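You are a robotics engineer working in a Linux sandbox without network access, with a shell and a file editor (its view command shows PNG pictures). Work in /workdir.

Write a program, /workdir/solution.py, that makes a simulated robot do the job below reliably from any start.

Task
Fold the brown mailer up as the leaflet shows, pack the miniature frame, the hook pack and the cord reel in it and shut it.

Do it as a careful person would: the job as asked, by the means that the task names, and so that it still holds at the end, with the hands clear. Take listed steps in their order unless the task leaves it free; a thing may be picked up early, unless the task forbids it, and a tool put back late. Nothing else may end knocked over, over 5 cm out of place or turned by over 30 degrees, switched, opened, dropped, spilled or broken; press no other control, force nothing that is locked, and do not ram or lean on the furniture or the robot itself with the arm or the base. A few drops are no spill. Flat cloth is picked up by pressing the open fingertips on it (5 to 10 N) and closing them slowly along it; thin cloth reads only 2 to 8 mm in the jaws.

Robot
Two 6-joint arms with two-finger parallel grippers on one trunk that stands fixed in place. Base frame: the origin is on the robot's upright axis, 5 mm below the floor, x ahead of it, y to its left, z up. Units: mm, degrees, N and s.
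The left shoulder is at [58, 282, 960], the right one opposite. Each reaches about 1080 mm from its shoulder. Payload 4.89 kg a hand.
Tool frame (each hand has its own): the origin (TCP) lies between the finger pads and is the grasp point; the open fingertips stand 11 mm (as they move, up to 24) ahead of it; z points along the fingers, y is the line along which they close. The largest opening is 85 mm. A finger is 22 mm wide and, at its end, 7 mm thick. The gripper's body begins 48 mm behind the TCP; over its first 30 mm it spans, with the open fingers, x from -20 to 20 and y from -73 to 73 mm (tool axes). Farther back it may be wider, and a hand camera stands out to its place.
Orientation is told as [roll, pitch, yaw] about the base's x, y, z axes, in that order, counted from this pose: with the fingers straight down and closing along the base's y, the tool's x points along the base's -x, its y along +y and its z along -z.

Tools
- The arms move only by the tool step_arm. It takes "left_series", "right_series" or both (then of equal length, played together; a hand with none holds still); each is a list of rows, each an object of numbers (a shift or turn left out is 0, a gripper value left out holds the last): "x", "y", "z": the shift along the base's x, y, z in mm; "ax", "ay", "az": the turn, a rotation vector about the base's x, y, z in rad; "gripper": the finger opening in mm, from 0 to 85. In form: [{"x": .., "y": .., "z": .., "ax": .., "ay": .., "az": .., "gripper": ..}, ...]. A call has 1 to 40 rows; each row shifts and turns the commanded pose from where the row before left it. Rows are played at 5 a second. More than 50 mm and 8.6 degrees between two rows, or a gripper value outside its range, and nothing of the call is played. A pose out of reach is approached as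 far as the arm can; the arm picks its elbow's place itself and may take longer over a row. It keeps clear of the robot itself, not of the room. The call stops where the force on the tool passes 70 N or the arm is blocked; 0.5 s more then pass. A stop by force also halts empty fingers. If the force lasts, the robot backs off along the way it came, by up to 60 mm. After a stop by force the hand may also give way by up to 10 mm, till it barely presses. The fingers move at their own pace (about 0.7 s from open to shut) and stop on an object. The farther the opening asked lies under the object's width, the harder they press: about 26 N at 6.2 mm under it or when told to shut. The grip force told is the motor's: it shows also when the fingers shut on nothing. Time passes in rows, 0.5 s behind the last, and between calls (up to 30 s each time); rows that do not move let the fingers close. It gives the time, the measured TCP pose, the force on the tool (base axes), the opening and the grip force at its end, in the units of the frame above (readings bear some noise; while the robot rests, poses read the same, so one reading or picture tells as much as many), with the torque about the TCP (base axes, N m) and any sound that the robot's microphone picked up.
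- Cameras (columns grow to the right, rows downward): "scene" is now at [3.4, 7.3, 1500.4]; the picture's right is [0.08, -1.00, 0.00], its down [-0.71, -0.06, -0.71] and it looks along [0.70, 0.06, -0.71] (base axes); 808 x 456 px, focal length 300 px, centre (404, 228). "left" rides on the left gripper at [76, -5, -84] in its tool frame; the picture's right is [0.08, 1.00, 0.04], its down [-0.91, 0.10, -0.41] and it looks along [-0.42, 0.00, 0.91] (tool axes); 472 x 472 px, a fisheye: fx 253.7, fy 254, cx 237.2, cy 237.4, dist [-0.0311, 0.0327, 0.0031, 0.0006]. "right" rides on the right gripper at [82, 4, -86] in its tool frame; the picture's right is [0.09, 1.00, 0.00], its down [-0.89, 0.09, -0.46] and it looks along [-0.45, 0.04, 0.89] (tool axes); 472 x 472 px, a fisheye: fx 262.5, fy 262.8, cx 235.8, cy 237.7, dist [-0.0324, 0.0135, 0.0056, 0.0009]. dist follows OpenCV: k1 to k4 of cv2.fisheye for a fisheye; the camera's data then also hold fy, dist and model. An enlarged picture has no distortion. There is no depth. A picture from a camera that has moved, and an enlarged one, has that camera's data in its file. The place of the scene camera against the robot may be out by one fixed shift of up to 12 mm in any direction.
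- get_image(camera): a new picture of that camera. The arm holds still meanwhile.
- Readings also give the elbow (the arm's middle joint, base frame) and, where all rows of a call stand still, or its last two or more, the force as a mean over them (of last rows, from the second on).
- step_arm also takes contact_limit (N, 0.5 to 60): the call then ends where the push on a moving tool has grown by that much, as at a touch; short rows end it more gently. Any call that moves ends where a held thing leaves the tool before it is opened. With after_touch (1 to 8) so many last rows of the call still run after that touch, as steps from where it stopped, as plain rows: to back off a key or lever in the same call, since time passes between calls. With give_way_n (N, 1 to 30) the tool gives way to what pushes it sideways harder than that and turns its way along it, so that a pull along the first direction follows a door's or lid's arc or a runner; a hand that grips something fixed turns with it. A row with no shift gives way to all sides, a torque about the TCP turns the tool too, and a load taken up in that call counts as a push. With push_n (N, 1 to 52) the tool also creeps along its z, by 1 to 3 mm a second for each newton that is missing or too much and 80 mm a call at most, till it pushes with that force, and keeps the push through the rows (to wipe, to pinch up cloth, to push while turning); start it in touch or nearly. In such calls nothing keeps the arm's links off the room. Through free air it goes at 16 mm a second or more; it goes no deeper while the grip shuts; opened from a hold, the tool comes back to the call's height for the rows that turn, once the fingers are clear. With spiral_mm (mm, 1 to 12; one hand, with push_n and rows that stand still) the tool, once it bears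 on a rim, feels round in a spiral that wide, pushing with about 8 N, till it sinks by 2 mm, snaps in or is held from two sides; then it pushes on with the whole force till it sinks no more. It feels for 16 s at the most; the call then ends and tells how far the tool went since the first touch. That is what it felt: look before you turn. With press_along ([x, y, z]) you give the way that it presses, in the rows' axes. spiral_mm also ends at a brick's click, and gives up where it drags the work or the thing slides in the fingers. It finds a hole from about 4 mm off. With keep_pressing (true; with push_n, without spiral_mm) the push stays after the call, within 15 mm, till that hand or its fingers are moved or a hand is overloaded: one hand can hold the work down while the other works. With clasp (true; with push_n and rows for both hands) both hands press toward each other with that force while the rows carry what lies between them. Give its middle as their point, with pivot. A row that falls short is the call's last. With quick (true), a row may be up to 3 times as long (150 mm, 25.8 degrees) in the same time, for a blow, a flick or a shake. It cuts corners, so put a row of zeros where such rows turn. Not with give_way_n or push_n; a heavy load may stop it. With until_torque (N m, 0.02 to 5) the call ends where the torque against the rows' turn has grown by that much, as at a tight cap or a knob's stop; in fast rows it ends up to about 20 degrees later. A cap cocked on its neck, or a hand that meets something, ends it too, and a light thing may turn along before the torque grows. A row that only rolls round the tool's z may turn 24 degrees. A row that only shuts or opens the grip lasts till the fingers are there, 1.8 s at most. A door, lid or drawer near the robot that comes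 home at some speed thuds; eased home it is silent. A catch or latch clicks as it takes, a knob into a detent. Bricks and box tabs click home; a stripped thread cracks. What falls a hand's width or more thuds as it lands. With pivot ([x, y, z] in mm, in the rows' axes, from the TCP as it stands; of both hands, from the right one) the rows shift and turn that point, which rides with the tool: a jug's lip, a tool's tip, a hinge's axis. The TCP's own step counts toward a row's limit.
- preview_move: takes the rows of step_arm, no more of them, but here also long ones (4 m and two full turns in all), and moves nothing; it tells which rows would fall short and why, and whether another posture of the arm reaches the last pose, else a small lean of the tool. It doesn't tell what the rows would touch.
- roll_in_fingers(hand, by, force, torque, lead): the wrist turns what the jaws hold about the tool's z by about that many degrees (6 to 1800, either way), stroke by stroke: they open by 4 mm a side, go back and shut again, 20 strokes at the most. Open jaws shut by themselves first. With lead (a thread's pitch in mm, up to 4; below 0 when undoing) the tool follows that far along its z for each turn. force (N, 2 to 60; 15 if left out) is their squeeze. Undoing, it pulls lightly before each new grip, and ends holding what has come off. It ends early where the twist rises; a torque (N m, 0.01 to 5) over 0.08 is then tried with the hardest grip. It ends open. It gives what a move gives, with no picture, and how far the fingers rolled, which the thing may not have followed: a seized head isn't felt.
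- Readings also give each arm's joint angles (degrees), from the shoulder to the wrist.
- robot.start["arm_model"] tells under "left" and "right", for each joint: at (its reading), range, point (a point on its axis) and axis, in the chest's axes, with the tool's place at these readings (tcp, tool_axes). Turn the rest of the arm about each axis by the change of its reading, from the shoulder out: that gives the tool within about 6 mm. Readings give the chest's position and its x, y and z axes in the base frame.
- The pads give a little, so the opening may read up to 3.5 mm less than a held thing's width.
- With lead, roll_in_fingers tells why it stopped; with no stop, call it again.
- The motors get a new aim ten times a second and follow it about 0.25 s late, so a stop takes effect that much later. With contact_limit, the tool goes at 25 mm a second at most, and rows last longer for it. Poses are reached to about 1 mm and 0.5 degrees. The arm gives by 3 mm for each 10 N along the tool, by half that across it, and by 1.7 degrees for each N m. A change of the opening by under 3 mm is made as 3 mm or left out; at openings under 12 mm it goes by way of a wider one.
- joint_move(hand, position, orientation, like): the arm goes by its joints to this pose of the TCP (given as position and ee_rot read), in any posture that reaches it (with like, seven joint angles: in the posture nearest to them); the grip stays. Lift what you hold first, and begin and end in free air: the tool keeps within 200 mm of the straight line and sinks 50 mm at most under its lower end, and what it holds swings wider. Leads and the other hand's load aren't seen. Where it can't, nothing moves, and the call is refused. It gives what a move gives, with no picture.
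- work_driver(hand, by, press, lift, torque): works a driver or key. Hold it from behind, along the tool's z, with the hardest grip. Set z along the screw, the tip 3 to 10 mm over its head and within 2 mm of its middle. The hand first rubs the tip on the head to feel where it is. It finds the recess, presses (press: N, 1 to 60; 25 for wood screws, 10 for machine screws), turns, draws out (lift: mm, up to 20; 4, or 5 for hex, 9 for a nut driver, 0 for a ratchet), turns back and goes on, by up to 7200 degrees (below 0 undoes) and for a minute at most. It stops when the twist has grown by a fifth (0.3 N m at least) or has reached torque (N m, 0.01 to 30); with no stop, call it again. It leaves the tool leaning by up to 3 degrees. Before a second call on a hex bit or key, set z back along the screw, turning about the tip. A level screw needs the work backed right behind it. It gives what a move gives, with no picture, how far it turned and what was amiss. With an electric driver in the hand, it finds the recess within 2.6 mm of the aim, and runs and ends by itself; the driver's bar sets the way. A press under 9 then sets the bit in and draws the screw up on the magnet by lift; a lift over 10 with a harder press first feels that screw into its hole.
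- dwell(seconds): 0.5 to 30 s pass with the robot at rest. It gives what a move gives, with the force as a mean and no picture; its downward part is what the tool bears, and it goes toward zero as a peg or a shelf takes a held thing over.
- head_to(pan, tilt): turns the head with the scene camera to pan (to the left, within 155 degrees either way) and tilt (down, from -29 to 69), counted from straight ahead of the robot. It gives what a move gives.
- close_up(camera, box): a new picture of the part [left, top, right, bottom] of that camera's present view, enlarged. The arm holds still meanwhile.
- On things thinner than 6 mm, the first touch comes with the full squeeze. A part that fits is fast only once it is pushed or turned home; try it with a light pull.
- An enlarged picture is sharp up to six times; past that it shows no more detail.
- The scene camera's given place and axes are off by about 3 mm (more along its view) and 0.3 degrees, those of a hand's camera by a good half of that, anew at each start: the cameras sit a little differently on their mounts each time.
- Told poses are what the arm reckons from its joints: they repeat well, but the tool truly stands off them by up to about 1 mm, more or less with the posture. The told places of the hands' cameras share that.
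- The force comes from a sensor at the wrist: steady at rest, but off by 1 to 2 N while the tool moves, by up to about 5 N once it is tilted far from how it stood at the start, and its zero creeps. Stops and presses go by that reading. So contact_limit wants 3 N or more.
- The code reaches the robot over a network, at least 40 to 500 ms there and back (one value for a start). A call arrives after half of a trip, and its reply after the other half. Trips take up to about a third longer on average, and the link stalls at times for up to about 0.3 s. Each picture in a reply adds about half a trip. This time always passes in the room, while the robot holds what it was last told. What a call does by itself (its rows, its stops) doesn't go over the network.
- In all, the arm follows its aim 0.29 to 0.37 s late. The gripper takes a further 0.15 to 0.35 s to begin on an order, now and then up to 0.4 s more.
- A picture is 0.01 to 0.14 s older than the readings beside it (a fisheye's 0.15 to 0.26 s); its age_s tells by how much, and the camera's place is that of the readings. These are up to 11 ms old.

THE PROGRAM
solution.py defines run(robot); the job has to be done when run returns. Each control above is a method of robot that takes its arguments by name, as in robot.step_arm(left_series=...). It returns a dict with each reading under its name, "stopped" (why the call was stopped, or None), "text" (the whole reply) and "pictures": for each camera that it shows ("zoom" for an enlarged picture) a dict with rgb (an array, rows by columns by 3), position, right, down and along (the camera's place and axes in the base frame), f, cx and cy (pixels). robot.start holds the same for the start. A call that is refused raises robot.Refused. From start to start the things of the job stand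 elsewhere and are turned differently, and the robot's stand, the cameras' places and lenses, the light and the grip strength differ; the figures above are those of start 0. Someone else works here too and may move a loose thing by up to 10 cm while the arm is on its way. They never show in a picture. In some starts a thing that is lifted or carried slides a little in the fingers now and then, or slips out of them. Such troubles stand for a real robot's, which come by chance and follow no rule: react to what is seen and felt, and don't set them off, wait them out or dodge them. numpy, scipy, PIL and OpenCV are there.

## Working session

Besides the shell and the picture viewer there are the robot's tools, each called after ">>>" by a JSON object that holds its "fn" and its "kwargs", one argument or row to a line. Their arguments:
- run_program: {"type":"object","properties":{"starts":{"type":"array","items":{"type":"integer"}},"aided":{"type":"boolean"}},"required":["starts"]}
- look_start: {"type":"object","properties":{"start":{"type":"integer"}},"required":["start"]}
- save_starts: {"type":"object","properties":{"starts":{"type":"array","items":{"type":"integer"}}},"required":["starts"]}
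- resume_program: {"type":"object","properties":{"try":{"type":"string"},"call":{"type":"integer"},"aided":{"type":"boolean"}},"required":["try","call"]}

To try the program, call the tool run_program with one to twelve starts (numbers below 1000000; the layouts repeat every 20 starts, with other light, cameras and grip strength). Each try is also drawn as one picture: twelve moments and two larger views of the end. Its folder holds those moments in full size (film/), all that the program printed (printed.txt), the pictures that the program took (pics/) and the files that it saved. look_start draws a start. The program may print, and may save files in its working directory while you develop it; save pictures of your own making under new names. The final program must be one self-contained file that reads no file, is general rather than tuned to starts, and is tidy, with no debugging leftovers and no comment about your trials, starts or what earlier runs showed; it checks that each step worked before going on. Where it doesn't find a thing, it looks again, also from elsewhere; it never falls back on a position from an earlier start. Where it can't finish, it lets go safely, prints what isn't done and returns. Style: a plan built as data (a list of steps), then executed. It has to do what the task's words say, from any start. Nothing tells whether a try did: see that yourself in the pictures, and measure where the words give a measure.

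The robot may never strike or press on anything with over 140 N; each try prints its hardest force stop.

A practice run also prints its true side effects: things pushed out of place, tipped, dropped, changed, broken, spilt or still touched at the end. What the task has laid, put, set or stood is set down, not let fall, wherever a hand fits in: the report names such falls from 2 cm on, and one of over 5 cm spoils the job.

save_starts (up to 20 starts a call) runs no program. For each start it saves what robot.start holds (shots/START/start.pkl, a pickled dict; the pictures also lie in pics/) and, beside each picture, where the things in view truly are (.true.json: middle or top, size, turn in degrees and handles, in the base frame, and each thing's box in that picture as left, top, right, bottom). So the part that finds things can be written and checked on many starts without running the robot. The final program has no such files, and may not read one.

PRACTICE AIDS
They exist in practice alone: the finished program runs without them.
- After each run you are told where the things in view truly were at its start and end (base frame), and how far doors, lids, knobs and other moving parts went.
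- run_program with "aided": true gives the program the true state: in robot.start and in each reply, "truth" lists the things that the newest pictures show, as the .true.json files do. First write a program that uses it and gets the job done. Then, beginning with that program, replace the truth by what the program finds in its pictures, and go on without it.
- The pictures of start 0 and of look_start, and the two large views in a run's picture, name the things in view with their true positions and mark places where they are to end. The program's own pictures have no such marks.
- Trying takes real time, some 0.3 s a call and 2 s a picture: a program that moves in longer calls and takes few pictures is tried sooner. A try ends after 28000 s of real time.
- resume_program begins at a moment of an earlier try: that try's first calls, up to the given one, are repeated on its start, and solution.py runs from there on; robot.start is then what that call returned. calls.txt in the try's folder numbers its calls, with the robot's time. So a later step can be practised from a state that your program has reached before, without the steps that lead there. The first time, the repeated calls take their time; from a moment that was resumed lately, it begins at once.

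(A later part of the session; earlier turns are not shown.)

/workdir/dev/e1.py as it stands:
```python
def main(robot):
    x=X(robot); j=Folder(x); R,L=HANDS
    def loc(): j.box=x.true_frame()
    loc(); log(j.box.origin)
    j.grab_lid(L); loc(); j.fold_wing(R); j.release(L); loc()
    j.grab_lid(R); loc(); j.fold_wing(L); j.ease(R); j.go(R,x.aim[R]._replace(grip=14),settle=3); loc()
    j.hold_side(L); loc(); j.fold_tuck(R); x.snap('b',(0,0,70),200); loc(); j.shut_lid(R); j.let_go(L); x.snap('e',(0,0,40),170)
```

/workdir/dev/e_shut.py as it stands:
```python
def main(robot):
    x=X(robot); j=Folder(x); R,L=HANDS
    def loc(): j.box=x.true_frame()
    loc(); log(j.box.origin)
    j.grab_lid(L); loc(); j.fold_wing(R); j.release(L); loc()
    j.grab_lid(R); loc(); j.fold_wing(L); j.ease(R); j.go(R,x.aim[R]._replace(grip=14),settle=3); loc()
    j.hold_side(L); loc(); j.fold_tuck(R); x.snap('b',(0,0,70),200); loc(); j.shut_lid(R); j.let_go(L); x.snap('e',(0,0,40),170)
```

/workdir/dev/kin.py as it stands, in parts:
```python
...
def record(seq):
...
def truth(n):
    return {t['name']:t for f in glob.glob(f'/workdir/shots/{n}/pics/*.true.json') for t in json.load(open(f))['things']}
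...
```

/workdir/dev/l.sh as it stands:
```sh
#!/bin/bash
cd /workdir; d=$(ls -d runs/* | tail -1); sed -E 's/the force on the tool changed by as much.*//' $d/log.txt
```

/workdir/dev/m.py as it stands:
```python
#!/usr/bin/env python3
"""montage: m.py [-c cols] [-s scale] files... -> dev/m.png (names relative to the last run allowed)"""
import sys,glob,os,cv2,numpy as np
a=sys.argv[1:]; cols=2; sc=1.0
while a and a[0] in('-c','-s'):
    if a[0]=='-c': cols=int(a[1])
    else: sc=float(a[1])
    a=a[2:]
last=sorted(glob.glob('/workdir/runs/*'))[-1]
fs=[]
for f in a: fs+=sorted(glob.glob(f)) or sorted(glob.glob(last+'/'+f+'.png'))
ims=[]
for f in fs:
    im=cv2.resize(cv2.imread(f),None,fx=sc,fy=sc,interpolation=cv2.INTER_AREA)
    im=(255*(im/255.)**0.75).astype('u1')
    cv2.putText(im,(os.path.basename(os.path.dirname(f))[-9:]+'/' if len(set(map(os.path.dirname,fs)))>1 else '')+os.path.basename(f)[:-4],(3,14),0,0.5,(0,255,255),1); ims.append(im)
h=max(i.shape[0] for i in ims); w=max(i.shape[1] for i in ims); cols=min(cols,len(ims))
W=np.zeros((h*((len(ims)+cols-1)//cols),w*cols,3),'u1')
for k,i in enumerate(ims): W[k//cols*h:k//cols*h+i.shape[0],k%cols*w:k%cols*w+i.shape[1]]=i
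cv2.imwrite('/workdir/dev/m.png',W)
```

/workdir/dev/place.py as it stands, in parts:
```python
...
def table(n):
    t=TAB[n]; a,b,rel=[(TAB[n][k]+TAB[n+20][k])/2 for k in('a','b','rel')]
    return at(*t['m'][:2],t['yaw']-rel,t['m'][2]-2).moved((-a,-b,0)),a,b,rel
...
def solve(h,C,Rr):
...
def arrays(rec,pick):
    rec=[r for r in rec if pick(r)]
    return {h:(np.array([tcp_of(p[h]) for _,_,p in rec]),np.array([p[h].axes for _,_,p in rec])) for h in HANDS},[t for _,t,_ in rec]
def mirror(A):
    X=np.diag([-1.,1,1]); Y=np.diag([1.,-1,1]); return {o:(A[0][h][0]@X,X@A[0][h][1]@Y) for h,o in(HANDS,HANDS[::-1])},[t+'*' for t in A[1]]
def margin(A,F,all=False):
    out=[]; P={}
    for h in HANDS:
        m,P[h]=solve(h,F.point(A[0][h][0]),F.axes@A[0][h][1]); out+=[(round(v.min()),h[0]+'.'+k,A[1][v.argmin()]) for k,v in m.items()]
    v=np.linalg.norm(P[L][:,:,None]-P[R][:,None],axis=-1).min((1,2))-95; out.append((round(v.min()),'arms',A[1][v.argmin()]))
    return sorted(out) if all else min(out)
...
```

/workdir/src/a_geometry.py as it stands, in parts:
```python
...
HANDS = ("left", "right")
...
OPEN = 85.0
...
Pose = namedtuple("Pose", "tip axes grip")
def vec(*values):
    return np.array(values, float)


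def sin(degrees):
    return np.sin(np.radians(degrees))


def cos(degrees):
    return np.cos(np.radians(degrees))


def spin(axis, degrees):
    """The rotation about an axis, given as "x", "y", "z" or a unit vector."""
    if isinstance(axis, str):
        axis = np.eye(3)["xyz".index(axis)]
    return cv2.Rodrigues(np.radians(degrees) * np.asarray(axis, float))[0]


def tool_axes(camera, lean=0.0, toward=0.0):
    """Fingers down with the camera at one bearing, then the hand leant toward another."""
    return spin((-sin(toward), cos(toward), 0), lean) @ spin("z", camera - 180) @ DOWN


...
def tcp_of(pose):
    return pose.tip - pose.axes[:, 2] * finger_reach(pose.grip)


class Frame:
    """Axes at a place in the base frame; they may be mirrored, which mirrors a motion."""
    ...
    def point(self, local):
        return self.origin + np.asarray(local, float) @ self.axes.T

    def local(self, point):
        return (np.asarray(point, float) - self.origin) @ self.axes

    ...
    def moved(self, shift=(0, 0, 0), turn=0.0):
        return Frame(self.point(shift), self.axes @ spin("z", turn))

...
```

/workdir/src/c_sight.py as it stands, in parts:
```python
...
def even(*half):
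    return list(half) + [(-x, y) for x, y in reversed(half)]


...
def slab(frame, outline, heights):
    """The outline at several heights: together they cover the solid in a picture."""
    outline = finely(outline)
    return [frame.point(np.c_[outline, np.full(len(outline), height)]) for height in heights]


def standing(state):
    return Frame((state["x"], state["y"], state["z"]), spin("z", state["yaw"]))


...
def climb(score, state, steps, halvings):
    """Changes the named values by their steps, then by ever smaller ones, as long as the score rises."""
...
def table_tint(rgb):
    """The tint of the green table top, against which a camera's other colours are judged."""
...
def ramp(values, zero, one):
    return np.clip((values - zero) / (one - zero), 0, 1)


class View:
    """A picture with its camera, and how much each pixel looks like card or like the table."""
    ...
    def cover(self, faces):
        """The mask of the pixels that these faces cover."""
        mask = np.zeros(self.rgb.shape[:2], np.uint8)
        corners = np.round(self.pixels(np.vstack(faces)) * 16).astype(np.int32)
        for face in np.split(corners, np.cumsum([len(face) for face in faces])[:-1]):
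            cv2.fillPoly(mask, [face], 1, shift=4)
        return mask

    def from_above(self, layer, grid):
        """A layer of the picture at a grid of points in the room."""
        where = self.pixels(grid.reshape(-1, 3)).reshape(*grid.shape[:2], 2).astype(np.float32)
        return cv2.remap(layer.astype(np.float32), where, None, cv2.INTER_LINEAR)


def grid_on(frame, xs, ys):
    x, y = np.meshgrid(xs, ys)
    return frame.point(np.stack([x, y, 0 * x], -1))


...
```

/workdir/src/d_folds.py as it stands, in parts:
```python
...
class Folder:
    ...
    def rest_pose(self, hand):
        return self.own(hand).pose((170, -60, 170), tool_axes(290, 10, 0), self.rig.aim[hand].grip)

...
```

```bash
cd /workdir && dev/l.sh | cut -c1-220; python3 dev/m.py -c 2 b c d e
```

```text
[570.   92.  748.7]
[1] grab_lid R(-10 93 177|-1 -2 1|85) B=89 lid=-21 tuck=-3 oL=90 oR=90 tL=90 tR=91 iL=90 iR=88 wL=1 box(0 0 2 y-66 t0) 
[2] grab_lid R(-19 86 147|0 -2 1|14) box(0 -4 2 y-66 t0) 
[3] grab_lid R(-19 86 147|-1 -2 2|3) lid=-18 tuck=0 box(0 -2 2 y-66 t0) 
[4] bear_down R(-19 86 147|-1 -2 7|3) 
[5] fold_wing L(-114 103 110|1 -1 1|0) 
[6] fold_wing L(-44 61 124|1 -2 1|0) F=90 lid=-19 wL=169 
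[7] fold_wing L(-44 61 124|1 -2 2|0) 
[8] fold_wing L(-139 62 123|2 0 2|0) wL=99 
[9] fold_wing L(-171 -60 171|1 0 0|0) 
[10] ease R(-19 88 147|1 -2 2|3) B=90 
[11] release R(-20 88 149|0 -3 1|40) tuck=-2 
[12] let_go R(-19 86 249|1 -2 0|40) 
[13] let_go R(170 -59 171|-1 -2 -1|40) 
[14] grab_lid L(10 93 178|1 0 1|85) 
[15] grab_lid L(20 86 147|1 0 0|14) 
[16] grab_lid L(20 86 147|0 -1 0|3) tuck=0 
[17] bear_down L(20 88 147|2 1 8|3) 
[18] fold_wing R(113 104 109|1 -1 -1|0) 
[19] fold_wing R(43 61 123|1 -2 -1|0) wR=170 box(-1 -1 2 y-66 t0) 
[20] fold_wing R(43 61 123|1 -2 -1|0) 
[21] fold_wing R(139 63 122|1 -1 0|0) wR=100 
[22] fold_wing R(170 -59 170|0 -1 0|0) 
[23] ease L(19 85 147|1 0 0|3) 
[24] main L(19 85 147|1 0 0|14) tuck=-3 
[25] hold_side R(101 1 48|1 -2 0|40) 
[26] bear_down R(102 1 40|0 -11 34|44) oR=90 tR=92 
[27] fold_tuck L(-14 93 166|0 0 1|3) tuck=0 
[28] fold_tuck L(-15 146 116|-2 2 7|3) B=89 lid=-58 tuck=111 
[29] fold_tuck L(-15 125 145|-2 2 4|3) B=91 lid=-43 tuck=62 
[30] fold_tuck L(-33 101 207|1 0 1|50) lid=-32 
[32] snap 
[33] shut_lid L(1 178 91|1 0 0|0) tR=94 iR=87 
[34] shut_lid L(1 65 139|1 1 -1|0) lid=-4 
[35] shut_lid L(1 40 137|2 1 -1|0) lid=12 
[36] shut_lid L(1 18 129|2 2 -1|0) lid=27 
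[37] shut_lid L(1 -2 116|1 3 0|0) lid=43 
[38] shut_lid L(1 -14 101|2 2 1|0) lid=56 
[39] shut_lid L(1 -30 114|2 3 0|43) 
[40] snap 
[41] shut_lid L(0 -35 104|0 0 1|42) lid=55 tuck=64 eLF=90 
[42] shut_lid L(0 -32 100|-1 -1 3|37) lid=57 tuck=83 
[43] shut_lid L(0 -31 99|-1 -3 4|33) lid=58 tuck=94 
[44] shut_lid L(0 -29 99|0 -3 4|28) tuck=106 
[45] shut_lid L(0 -34 86|0 -4 4|28) lid=66 
[46] shut_lid L(0 -38 72|0 -4 4|28) lid=76 tuck=104 box(0 1 2 y-66 t0) 
[47] snap 
[48] shut_lid L(1 -45 73|0 -1 3|40) tuck=100 
[49] shut_lid L(1 -51 71|1 2 2|51) lid=78 tuck=99 
[50] shut_lid L(1 -53 63|0 0 2|50) lid=84 tuck=95 
[51] shut_lid L(1 -53 56|1 1 3|51) lid=89 tuck=90 
[52] shut_lid L(0 -53 53|0 -1 2|50) lid=91 tuck=88 
[53] shut_lid L(0 -54 123|0 0 0|50) 
[54] let_go R(101 0 124|1 -1 -1|40) oR=90 tR=93 
[55] let_go R(171 -60 171|0 0 0|40) 
[56] snap 
```

View /workdir/dev/m.png

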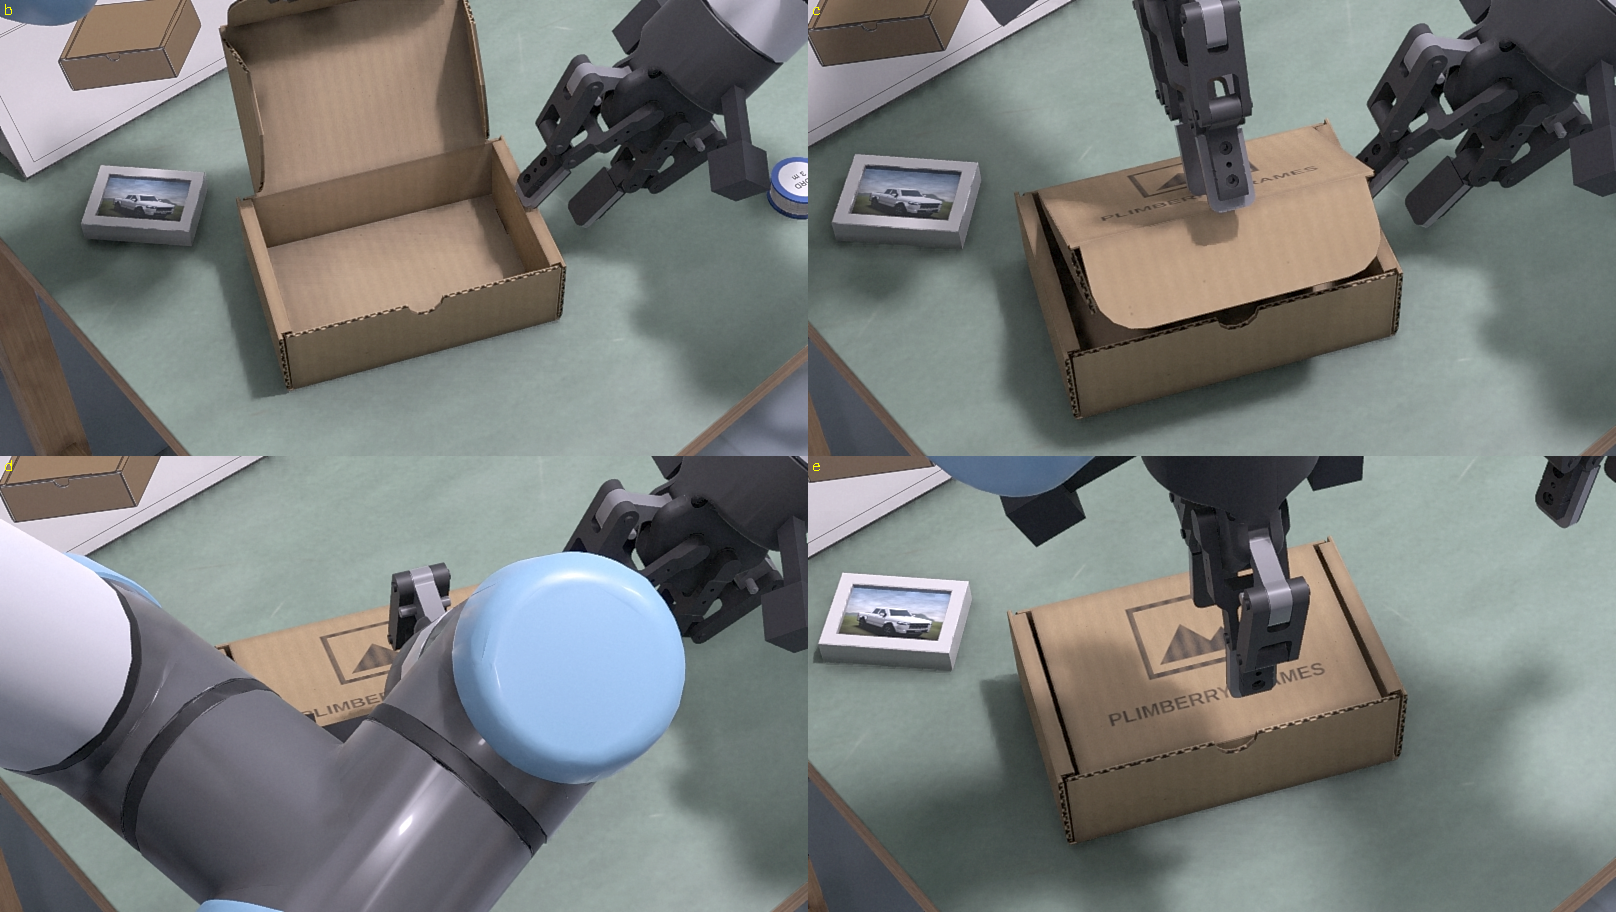

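```bash
cd /workdir; cp dev/e1.py dev/e_shut.py; tail -3 runs/036_start2/calls.txt | cut -c1-200
```

```text
178 481.6 s step_arm
179 483.4 s step_arm
180 483.5 s close_up
```

```bash
cd /workdir && cat > dev/p2.py <<'E'
from place import *
rec=record(seq)
back=arrays(rec,lambda r:r[1][:-2] in('drag','raise_back','set_back')); front=arrays(rec,lambda r:r[1][:-2] in('raise_front',))
tray=arrays(rec,lambda r:r[0]==1); wings=arrays(rec,lambda r:'wing' in r[1] or 'grab_lid' in r[1]); shut=arrays(rec,lambda r:r[1][:-2] in('fold_tuck','shut_lid'))
T,a,b,rel=table(0); F=T.moved((a,85,0),rel); m,_=solve(L,F.point(back[0][L][0]),F.axes@back[0][L][1])
for i in np.where(m['far']<10)[0][::2]: print(back[1][i],back[0][L][0][i].round(),round(np.degrees(np.arccos(-back[0][L][1][i][2,2]))),round(m['far'][i]))
for n in range(20):
    T,a,b,rel=table(n); ty=np.degrees(np.arctan2(T.axes[1,0],T.axes[0,0])); print(n,T.origin[:2].round(),round(ty),round(rel),end=' ')
    F0=T.moved((a,b,0),rel)
    for bb in(45,80):
        F=F0.moved((0,-(b/cos(rel)-bb),0)); print('|',[margin(A,F)[0] for A in(back,mirror(back),front,mirror(front))],end=' ')
    F=T.moved((170,125,0),np.clip(-72-ty,-40,10)); print('|',margin(tray,F),margin(wings,F)[0],margin(mirror(shut),F)[0],margin(shut,F)[0])
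t=truth(0)
for k,v in t.items():
    if 'mailer ' not in k or 'leaf' in k: print(k,table(0)[0].local(v.get('centre') or v.get('top')).round(),v.get('size'),v.get('foot_top_z'),v.get('tilt'))
E
python3 dev/p2.py
```

```text
raise_back_l [-11. 171. 170.] 40 8
raise_back_l [-11. 198. 154.] 40 -3
set_back_l [ -4. 188. 258.] 22 4
set_back_l [  0. 242. 246.] 30 -39
set_back_l [  0. 242. 193.] 30 -23
set_back_l [  0. 229. 154.] 30 -7
set_back_l [  0. 201. 158.] 30 8
0 [325.  26.] -39 -14 | [-8, -101, 68, -22] | [-27, -135, 68, -13] | (43, 'l.self', 'fold_ear_l-1') 87 81 -23
1 [295.  81.] -38 -17 | [82, -83, 68, -23] | [82, -116, 68, -10] | (5, 'l.self', 'fold_ear_l1') 72 112 -34
2 [292.  67.] -44 -21 | [78, -44, 68, 3] | [82, -76, 68, 17] | (9, 'l.self', 'fold_ear_l-1') 72 113 -10
3 [329. -18.] -51 -7 | [21, -19, 32, -23] | [3, -53, 67, -18] | (51, 'arms', 'roll_side_l') 99 48 26
4 [255.  52.] -58 18 | [26, -4, -3, -19] | [59, 1, 28, -20] | (-16, 'l.self', 'fold_ear_l-1') 44 117 73
5 [414. -30.] -43 7 | [-9, -114, 68, -10] | [-19, -144, 68, -18] | (51, 'arms', 'roll_side_l') 46 -26 -59
6 [241. -13.] -52 -3 | [-2, 30, -60, -22] | [36, 23, -16, -19] | (10, 'l.self', 'fold_ear_l-1') 60 118 84
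7 [221.   7.] -45 22 | [26, -48, 66, -29] | [46, -44, 68, -22] | (-35, 'l.self', 'fold_ear_l-1') 25 113 71
8 [325. -65.] -58 -2 | [-41, 26, -1, -23] | [-57, -7, 34, -24] | (46, 'arms', 'roll_side_r') 100 24 72
9 [227. -42.] -51 11 | [-4, -14, -25, -12] | [29, -5, 5, -20] | (20, 'l.self', 'fold_ear_l-1') 64 115 61
10 [442. 337.] -101 -27 | [5, 55, -18, 6] | [-28, 81, -23, 42] | (51, 'arms', 'roll_side_l') 69 84 -49
11 [251. 155.] -34 22 | [63, -117, 68, -23] | [74, -146, 68, -23] | (-54, 'l.self', 'fold_ear_l1') 50 107 -59
12 [274.  54.] -47 0 | [82, -32, 55, -22] | [82, -65, 68, -18] | (-7, 'l.self', 'fold_ear_l-1') 56 114 23
13 [487. 318.] -100 -7 | [-49, -3, 42, 68] | [-81, -28, 53, 68] | (51, 'arms', 'roll_side_l') 32 32 -85
14 [309.   3.] -55 -16 | [-19, 6, 7, 12] | [-42, -27, 42, 23] | (51, 'arms', 'roll_side_l') 99 68 43
15 [316. -25.] -50 3 | [-2, -18, 68, -23] | [-15, -50, 68, -17] | (51, 'arms', 'roll_side_l') 99 57 38
16 [308. 280.] -95 -19 | [21, 21, -43, -29] | [43, 53, -24, 3] | (-32, 'l.self', 'fold_ear_l1') 63 99 51
17 [207.  20.] -42 27 | [-11, -88, 68, -48] | [6, -81, 68, -41] | (-61, 'l.self', 'fold_ear_l-1') 5 105 46
18 [ 255. -103.] -56 -26 | [-30, 52, -96, -9] | [-38, 82, -65, 24] | (42, 'arms', 'roll_side_r') 102 53 13
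19 [283. -81.] -49 19 | [5, -45, 68, -28] | [24, -41, 68, -17] | (50, 'arms', 'roll_side_r') 99 53 73
brown mailer [314. 122.   2.] [176.0, 113.0, 3.0] [745.0, 748.0] 0
miniature frame [ 95. 337.   8.] [77.0, 56.0, 17.0] [745.0, 762.0] 0
hook pack [511. 375.   9.] [47.0, 34.0, 17.0] [745.0, 762.0] 0
cord reel [372. 406.  10.] [42.0, 42.0, 19.0] [745.0, 764.0] 0
mailer leaflet [256. 545. 133.] [420.0, 193.0, 265.0] [745.0, 1010.0] 0
light switch rocker [232. 647. 453.] None None None
```

```bash
cd /workdir
cat >> src/c_sight.py <<'E'


# The things to pack: rough length, width and height, and whether they are round.
Kind = namedtuple("Kind", "length width height round")
ITEMS = {"miniature frame": Kind(74, 54, 17, False), "hook pack": Kind(48, 34, 17, False), "cord reel": Kind(40, 40, 18, True)}


def item_outline(name, state, margin=0.0):
    if ITEMS[name].round:
        return (state["width"] / 2 + margin) * np.array([(cos(angle), sin(angle)) for angle in range(0, 360, 20)])
    return np.array(even((1, -1), (1, 1))) * (state["length"] / 2 + margin, state["width"] / 2 + margin)


def item_shape(name, state, margin=0.0):
    return slab(standing(state), item_outline(name, state, margin), np.linspace(0, ITEMS[name].height, 5))


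def spot_item(view, name, grid):
    """The place in a grid that looks most like the item's top with table round it, and how much it does."""
    kind, cell, half = ITEMS[name], np.linalg.norm(grid[0, 1] - grid[0, 0]), 24
    yellow, blue = view.lit * ramp(view.yellow, 0.4, 0.65), view.lit * ramp(view.yellow, -0.22, -0.4)
    other = view.lit * np.clip(1 - view.table - view.card - yellow, 0, 1)
    rim, middle = {"miniature frame": (other - blue, 1 - view.card - yellow), "hook pack": (yellow, yellow),
                   "cord reel": (1.5 * blue, other - blue / 2)}[name]
    layers = [view.from_above(layer, grid + (0, 0, kind.height)) for layer in (middle, rim, view.table + view.card / 2)]
    matches = []
    for yaw in [0] if kind.round else range(0, 180, 10):
        masks = np.zeros((4, 2 * half + 1, 2 * half + 1), np.float32)
        for mask, margin in zip(masks, (-7, -1, 5, 14)):
            outline = item_outline(name, kind._asdict(), margin) @ spin("z", yaw)[:2, :2].T
            cv2.fillPoly(mask, [np.round(16 * (outline / cell + half)).astype(np.int32)], 1, shift=4)
        zones = masks[0], masks[1] - masks[0], masks[3] - masks[2]
        shares = [cv2.matchTemplate(layer, zone / zone.sum(), cv2.TM_CCORR).clip(0, 1) for layer, zone in zip(layers, zones)]
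        _, value, _, (column, row) = cv2.minMaxLoc(shares[0] * shares[1] ** 2 * shares[2])
        matches.append((value, *grid[row + half, column + half], yaw))
    value, *place = max(matches)
    return dict(zip(("x", "y", "z", "yaw"), place), length=kind.length, width=kind.width), value


def fit_item(view, name, state, steps):
    """The state whose outline holds the most that is neither table nor card."""
    layer = (view.lit - 2 * view.table - 2 * view.card).astype(np.float32)
    kind = ITEMS[name]

    def score(trial):
        if abs(trial["length"] / kind.length - 1) > 0.16 or abs(trial["width"] / kind.width - 1) > 0.16:
            return -np.inf
        return float((layer * view.cover(item_shape(name, trial))).sum())
    return climb(score, state, steps, 3)
E
cat > dev/t_item.py <<'E'
from kin import *
import time
E={k:[] for k in ITEMS}
for n in range(40):
    T=truth(n); m=T['brown mailer']; z=m['foot_top_z'][0]; S=pickle.load(open(f'/workdir/shots/{n}/start.pkl','rb'))['pictures']
    v=View(S['scene'],table_tint(S['scene']['rgb'])); g=grid_on(Frame((*m['centre'][:2],z),np.eye(3)),np.arange(-450,600,2.5),np.arange(-550,550,2.5))
    for k in ITEMS:
        s,q=spot_item(v,k,g); t=T[k]; e=np.hypot(s['x']-t['centre'][0],s['y']-t['centre'][1])
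        v2=View(S['scene'],table_tint(S['scene']['rgb'])); msk=v2.cover(item_shape(k,dict(s,x=t['centre'][0],y=t['centre'][1]),12))>0; v2.table[msk]=1; v2.yellow[msk]=0; v2.card[msk]=0
        s2,q2=spot_item(v2,k,g); E[k].append((e,q,q2))
        if e>20: print(n,k,round(e),round(q,2),round(s['x']),round(s['y']))
for k,e in E.items(): e=np.array(e); print(k,'err',np.median(e[:,0]).round(1),'q',np.sort(e[:,1])[[0,1,2,20]].round(2),'false',np.sort(e[:,2])[[20,-3,-2,-1]].round(2))
E
time python3 dev/t_item.py
```

```text
0 cord reel 305 0.02 908 -194
1 cord reel 22 0.05 842 22
3 cord reel 202 0.05 962 -356
4 cord reel 144 0.01 788 -336
5 cord reel 188 0.02 1116 -180
8 cord reel 373 0.01 806 -664
9 cord reel 287 0.01 756 -428
10 cord reel 144 0.05 510 -240
11 cord reel 158 0.05 874 18
12 cord reel 296 0.04 759 -366
13 cord reel 230 0.02 552 -312
14 cord reel 252 0.03 768 -501
15 cord reel 268 0.06 890 -400
17 cord reel 274 0.02 786 -308
19 cord reel 208 0.04 880 -480
20 cord reel 299 0.01 916 -186
21 miniature frame 130 0.53 654 407
21 cord reel 253 0.04 909 -213
23 cord reel 163 0.02 912 -351
25 cord reel 183 0.01 1108 -180
27 miniature frame 724 0.37 836 -468
29 cord reel 290 0.03 760 -433
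30 miniature frame 237 0.41 550 348
30 cord reel 247 0.02 424 -312
31 cord reel 156 0.02 886 18
32 cord reel 296 0.05 789 -368
33 cord reel 225 0.03 560 -312
34 cord reel 265 0.07 773 -514
35 cord reel 312 0.01 870 -442
38 cord reel 189 0.02 719 -504
miniature frame err 9.7 q [0.37 0.4  0.41 0.81] false [0.49 0.57 0.58 0.59]
hook pack err 7.8 q [0.28 0.4  0.46 0.72] false [0.06 0.4  0.42 0.49]
cord reel err 185.5 q [0.01 0.01 0.01 0.04] false [0.02 0.05 0.06 0.07]
real	0m22.168s
user	0m42.147s
sys	0m0.725s
```

```bash
cd /workdir && cat > src/e_reach.py <<'E'


def off_line(points, start, end):
    along = end - start
    share = np.clip(((points - start) * along).sum(-1) / (along * along).sum(-1), 0, 1)
    return np.linalg.norm(points - start - share[:, None] * along, axis=-1)


class Arm:
    """An arm in its elbow-up posture, to judge poses before they are tried."""
    UPPER, FORE, OFFSET, HAND = 425.0, 392.0, 134.0, 242.0

    def __init__(self, start, hand):
        self.base = vec(*start["chest position"]) + start["arm_model"][hand]["point"][0]
        self.side = np.sign(self.base[1])

    def heading(self, wrists):
        x, y, _ = (wrists - self.base).T
        return np.degrees(np.arctan2(y, x) + self.side * np.arcsin(self.OFFSET / np.maximum(np.hypot(x, y), self.OFFSET)))

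    def bearing(self, pose):
        """The camera's bearing, counted so that it does not jump within the wrist's range."""
        heading = self.heading(tcp_of(pose) - self.HAND * pose.axes[:, 2])
        return heading + (np.degrees(np.arctan2(pose.axes[1, 0], pose.axes[0, 0])) - heading) % 360

    def turning(self, start, goal):
        """Poses up to the goal that turn the wrist the way round in which it meets no end stop."""
        first, last = self.bearing(start), self.bearing(goal)
        return [Pose(start.tip + share * (goal.tip - start.tip), tool_axes(first + share * (last - first)), goal.grip)
                for share in (0.25, 0.5, 0.75) if abs(last - first) > 120] + [goal]

    def room(self, poses):
        """The least margins to the arm's limits in mm, and balls (place, radius) that hold its wrist and hand."""
        tcp = np.array([tcp_of(pose) for pose in poses])
        x, y, z = np.array([pose.axes for pose in poses]).transpose(2, 0, 1)
        up, wrist = vec(0, 0, 1), tcp - self.HAND * z
        heading = self.heading(wrist)
        ahead = np.c_[cos(heading), sin(heading), 0 * heading]
        inward = self.side * np.cross(ahead, up)
        link = self.side * np.cross(inward, z)
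        bend = np.linalg.norm(link, axis=1).clip(1e-6, 1)
        link /= bend[:, None]
        knuckle = wrist - 100 * link
        end = knuckle - 127 * inward
        out, high = ((end - self.base) * ahead).sum(1), end[:, 2] - self.base[2]
        span = np.hypot(out, high)
        rise = np.arctan2(high, out) + np.arccos(np.clip((self.UPPER ** 2 + span ** 2 - self.FORE ** 2) / (2 * self.UPPER * span), -1, 1))
        shoulder = self.base + 138 * inward
        elbow = shoulder + self.UPPER * (np.cos(rise)[:, None] * ahead + np.sin(rise)[:, None] * up)
        balls = np.stack([np.c_[place, np.full(len(tcp), radius)] for place, radius in (
            (end, 48), (knuckle, 48), ((end + knuckle) / 2, 45), (0.75 * end + 0.25 * (elbow - 131 * inward), 45), (wrist, 48),
            (tcp - 160 * z, 45), (tcp - 100 * z + 84 * x, 26), (tcp - 40 * z + 50 * y, 18), (tcp - 40 * z - 50 * y, 18))], 1)
        bench = np.hypot(np.maximum(balls[..., 0] - 170, 0), np.maximum(balls[..., 2] - 797, 0)) - balls[..., 3]
        margins = (self.UPPER + self.FORE - 7 - span, span - 125, bench - 15,
                   3 * (172 - np.degrees(np.arccos(np.clip(-(x * link).sum(1), -1, 1)))), 3 * (np.degrees(np.arcsin(bend)) - 15),
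                   off_line(knuckle - 10 * link, shoulder, elbow) - 130,
                   off_line(knuckle - 10 * link, shoulder + 20 * inward, shoulder - 100 * inward) - 140,
                   off_line(end, self.base + 20 * up, self.base - 150 * up) - 145)
        return [margin.min() for margin in margins], balls


def between(start, goal):
    """Poses along a straight move, close enough together to judge it by."""
    turn = Rotation.from_matrix(goal.axes @ start.axes.T).as_rotvec()
    count = 1 + int(max(np.linalg.norm(goal.tip - start.tip) / 50, np.linalg.norm(turn) / 0.25))
    return [Pose(start.tip + share * (goal.tip - start.tip), cv2.Rodrigues(share * turn)[0] @ start.axes, goal.grip)
            for share in np.arange(1, count + 1) / count]


class Rehearsal(Folder):
    """Goes through moves in the mailer's own frame without the robot, noting where both hands get to."""

    def __init__(self, steps):
        super().__init__(None)
        self.rig, self.moments = self, []
        self.aim = {hand: Pose(None, None, OPEN) for hand in HANDS}
        self.aim = {hand: self.rest_pose(hand) for hand in HANDS}
        for step in steps:
            self.change_hold(step.hold)
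            self.perform(step)
        self.tracks = {hand: [moment[hand] for moment in self.moments] for hand in HANDS}

    def move(self, paths, **options):
        for hand, path in paths.items():
            for goal in [path] if isinstance(path, Pose) else path:
                self.moments += [{**self.aim, hand: pose} for pose in between(self.aim[hand], goal)]
                self.aim[hand] = goal

    def pose(self, hand, grip):
        return self.aim[hand]

    def feel(self, hand, direction, force, distance):
        return force

    def expect_width(self, hand, least, most):
        pass
E
python3 - <<'E'
import pickle
S=pickle.load(open('/workdir/shots/2/start.pkl','rb')); print([k for k in S]); print(S['arm_model']['left']['point'][0],S['arm_model']['left']['range'])
E
```

```text
['stopped', 'text', 'time_s', 'left_position', 'left_ee_rot', 'left_contact_force', 'left_torque', 'left_width', 'left_finger_force', 'left_joint angles', 'left_elbow', 'right_position', 'right_ee_rot', 'right_contact_force', 'right_torque', 'right_width', 'right_finger_force', 'right_joint angles', 'right_elbow', 'chest position', 'chest axes', 'head pan, tilt', 'pictures', 'arm_model']
[60.0, 420.0, 0.0] [[-170.0, 170.0], [-95.0, 112.0], [0.0, 0.0], [2.0, 164.0], [-66.0, 273.0], [-170.0, 170.0], [-175.0, 175.0]]
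```

```bash
cd /workdir && grep -v "feel\|let_go\|ease\|release" runs/031_start2/log.txt | cut -c1-130 | head -64; tail -22 runs/034_start2/log.txt | cut -c1-130
```

```text
[1] main L(-171 -60 170|0 0 1|85) R(170 -60 170|0 0 0|85) box(0 0 2 y-65 t0) 
[2] drag R(-1 -25 9|1 0 0|0) 
[3] drag R(-1 -25 4|1 -1 12|0) 
[4] drag R(-1 -69 4|0 4 11|0) box(1 -39 2 y-65 t0) 
[5] bear_down R(-1 -69 3|1 -1 39|0) 
[7] lift_edge L(-16 233 3|1 -1 1|85) ['stopped in row 5 (left hand): the force on the tool changed by as much as was as']
edge 4.8 1.2 -6.5
[15] lift_edge L(-10 224 37|2 1 -1|85) B=4 lid=3 
[16] raise_back L(-10 148 175|1 1 0|85) B=34 lid=21 tuck=4 
[17] raise_back L(-12 175 131|2 1 -1|3) B=36 lid=17 tuck=-2 
[18] raise_back L(-12 176 131|1 -1 -1|3) 
[19] raise_back L(-11 176 132|0 -4 -4|3) B=37 lid=15 
[20] raise_back L(-11 -10 169|-2 5 -6|3) F=1 B=107 lid=7 tuck=-16 
[21] raise_back L(-11 72 180|-2 -1 -6|3) B=80 tuck=-3 
[22] raise_back L(-10 78 250|1 0 0|50) B=55 
[23] set_back L(1 204 120|1 0 0|0) 
[24] set_back L(0 59 44|1 1 5|0) B=95 lid=8 
[25] set_back L(0 20 18|-2 8 16|0) B=158 lid=-47 eLB=-69 eRB=-69 
[26] set_back L(0 20 18|-2 8 16|0) 
[27] set_back L(0 154 241|1 0 -1|0) B=89 lid=-20 eLB=-37 
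[28] set_back L(-170 -61 169|1 0 1|0) eRB=-37 
[31] hold L(-30 8 8|1 0 1|0) 
[32] hold L(-30 8 3|-4 -5 31|0) 
[33] raise_front R(26 -92 1|0 1 -1|60) 
[34] raise_front R(26 -54 46|0 -5 1|61) F=49 B=88 box(-2 6 2 y-64 t0) 
[35] raise_front R(25 -3 42|2 -1 3|61) F=130 
[36] raise_front R(26 -87 110|0 0 -1|60) F=74 
[37] main R(170 -62 169|0 0 0|60) 
[38] snap 
[41] grab L(-33 -56 8|0 0 1|50) 
[42] grab L(-32 -56 8|1 0 1|3) F=89 B=86 box(-2 1 2 y-64 t0) 
[43] grab L(-52 15 8|0 -1 0|3) box(-21 71 2 y-64 t0) 
[44] bear_down L(-52 15 7|-5 -6 31|3) 
[45] fold_ear R(123 -113 29|1 -2 0|0) 
[46] fold_ear R(48 -34 11|1 0 -1|0) eRF=166 
[47] fold_ear R(48 -34 11|1 0 -1|0) 
[48] fold_ear R(91 -22 80|1 -2 0|0) eRF=98 
[49] fold_ear R(123 110 30|1 0 0|0) 
[50] fold_ear R(49 32 11|2 -1 0|0) B=83 eRB=158 
[51] fold_ear R(49 32 11|1 -1 0|0) 
[52] fold_ear R(92 20 80|2 0 -1|0) eRB=92 
[53] main R(171 -61 169|0 -1 0|0) 
[58] grab R(33 -57 7|1 0 0|50) 
[59] grab R(33 -58 8|1 -1 0|3) F=89 lid=-21 
[60] bear_down R(33 -57 7|-3 -8 31|3) 
[61] fold_ear L(-122 -112 31|1 -1 1|0) 
[62] fold_ear L(-47 -32 12|1 0 1|0) eLF=164 
[63] fold_ear L(-47 -32 12|1 0 1|0) 
[64] fold_ear L(-90 -21 82|1 -1 0|0) eLF=96 
[65] fold_ear L(-122 111 31|1 -1 2|0) 
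[66] fold_ear L(-47 33 11|1 -2 2|0) B=85 eLB=160 
[67] fold_ear L(-47 33 11|1 -2 2|0) 
[68] fold_ear L(-91 20 81|1 -1 1|0) eLB=94 
[69] right_walls L(-112 118 106|1 -1 2|0) 
[70] right_walls L(-160 94 106|2 -1 1|0) B=90 wL=1 
[71] raise_side L(-190 -1 43|2 -1 2|85) 
[73] raise_side R(33 -57 16|1 -1 0|3) B=89 oR=6 box(1 0 14 y-65 t7) 
[74] raise_side L(-156 -1 42|1 -1 0|85) 
[75] snap 
[76] raise_side R(32 -57 7|1 -1 3|3) oL=8 oR=1 tL=4 iL=3 box(0 0 2 y-65 t0) 
[77] bear_down R(32 -56 7|0 -9 29|3) 
[78] raise_side L(-150 -1 70|1 0 0|85) oL=18 tL=8 iL=7 
[79] raise_side L(-130 -2 102|1 -1 0|85) oL=38 
[80] raise_side L(-116 -2 113|0 0 1|85) oL=48 
[22] raise_side R(157 0 42|1 -2 -1|85) 
[23] raise_side L(-32 -56 7|0 0 3|3) oR=8 tR=4 iR=3 box(0 0 2 y-64 t0) 
[24] bear_down L(-32 -56 7|-4 -5 30|3) 
[25] raise_side R(117 0 113|2 -1 -1|85) oR=48 tR=8 iR=7 
[26] raise_side R(57 0 74|2 -3 0|85) oR=90 tR=1 iR=1 
[27] raise_side R(128 0 150|1 -2 0|85) 
[28] roll_side R(169 0 63|0 -2 -1|0) oR=48 
[29] roll_side R(79 0 25|0 0 4|22) eRF=93 oR=90 tR=99 iR=56 
[30] roll_side R(82 0 24|-3 -3 11|18) eRF=89 eRB=89 oR=89 tR=87 iR=78 
[31] seat_tabs R(85 0 27|1 -1 -7|9) oR=90 tR=72 iR=108 
[32] seat_tabs R(87 1 26|10 1 5|14) tR=88 iR=92 ['heard: click, click']
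[33] seat_tabs R(85 -1 23|-1 0 0|30) tR=75 iR=104 
[34] seat_tabs R(85 -1 68|0 0 0|0) 
[35] seat_tabs R(85 0 60|1 -1 0|0) 
[36] seat_tabs R(84 -1 55|0 -9 26|0) tR=92 iR=88 
[37] let_go R(85 0 144|0 -1 -1|0) B=89 tR=91 
[38] let_go R(169 -59 169|0 -1 0|0) 
[39] ease L(-32 -57 6|0 0 1|3) 
[40] release L(-32 -57 6|1 -1 4|40) box(1 5 2 y-66 t0) 
[41] let_go L(-32 -58 106|1 0 0|40) 
[42] let_go L(-170 -60 170|1 0 0|40) 
[44] snap 
```

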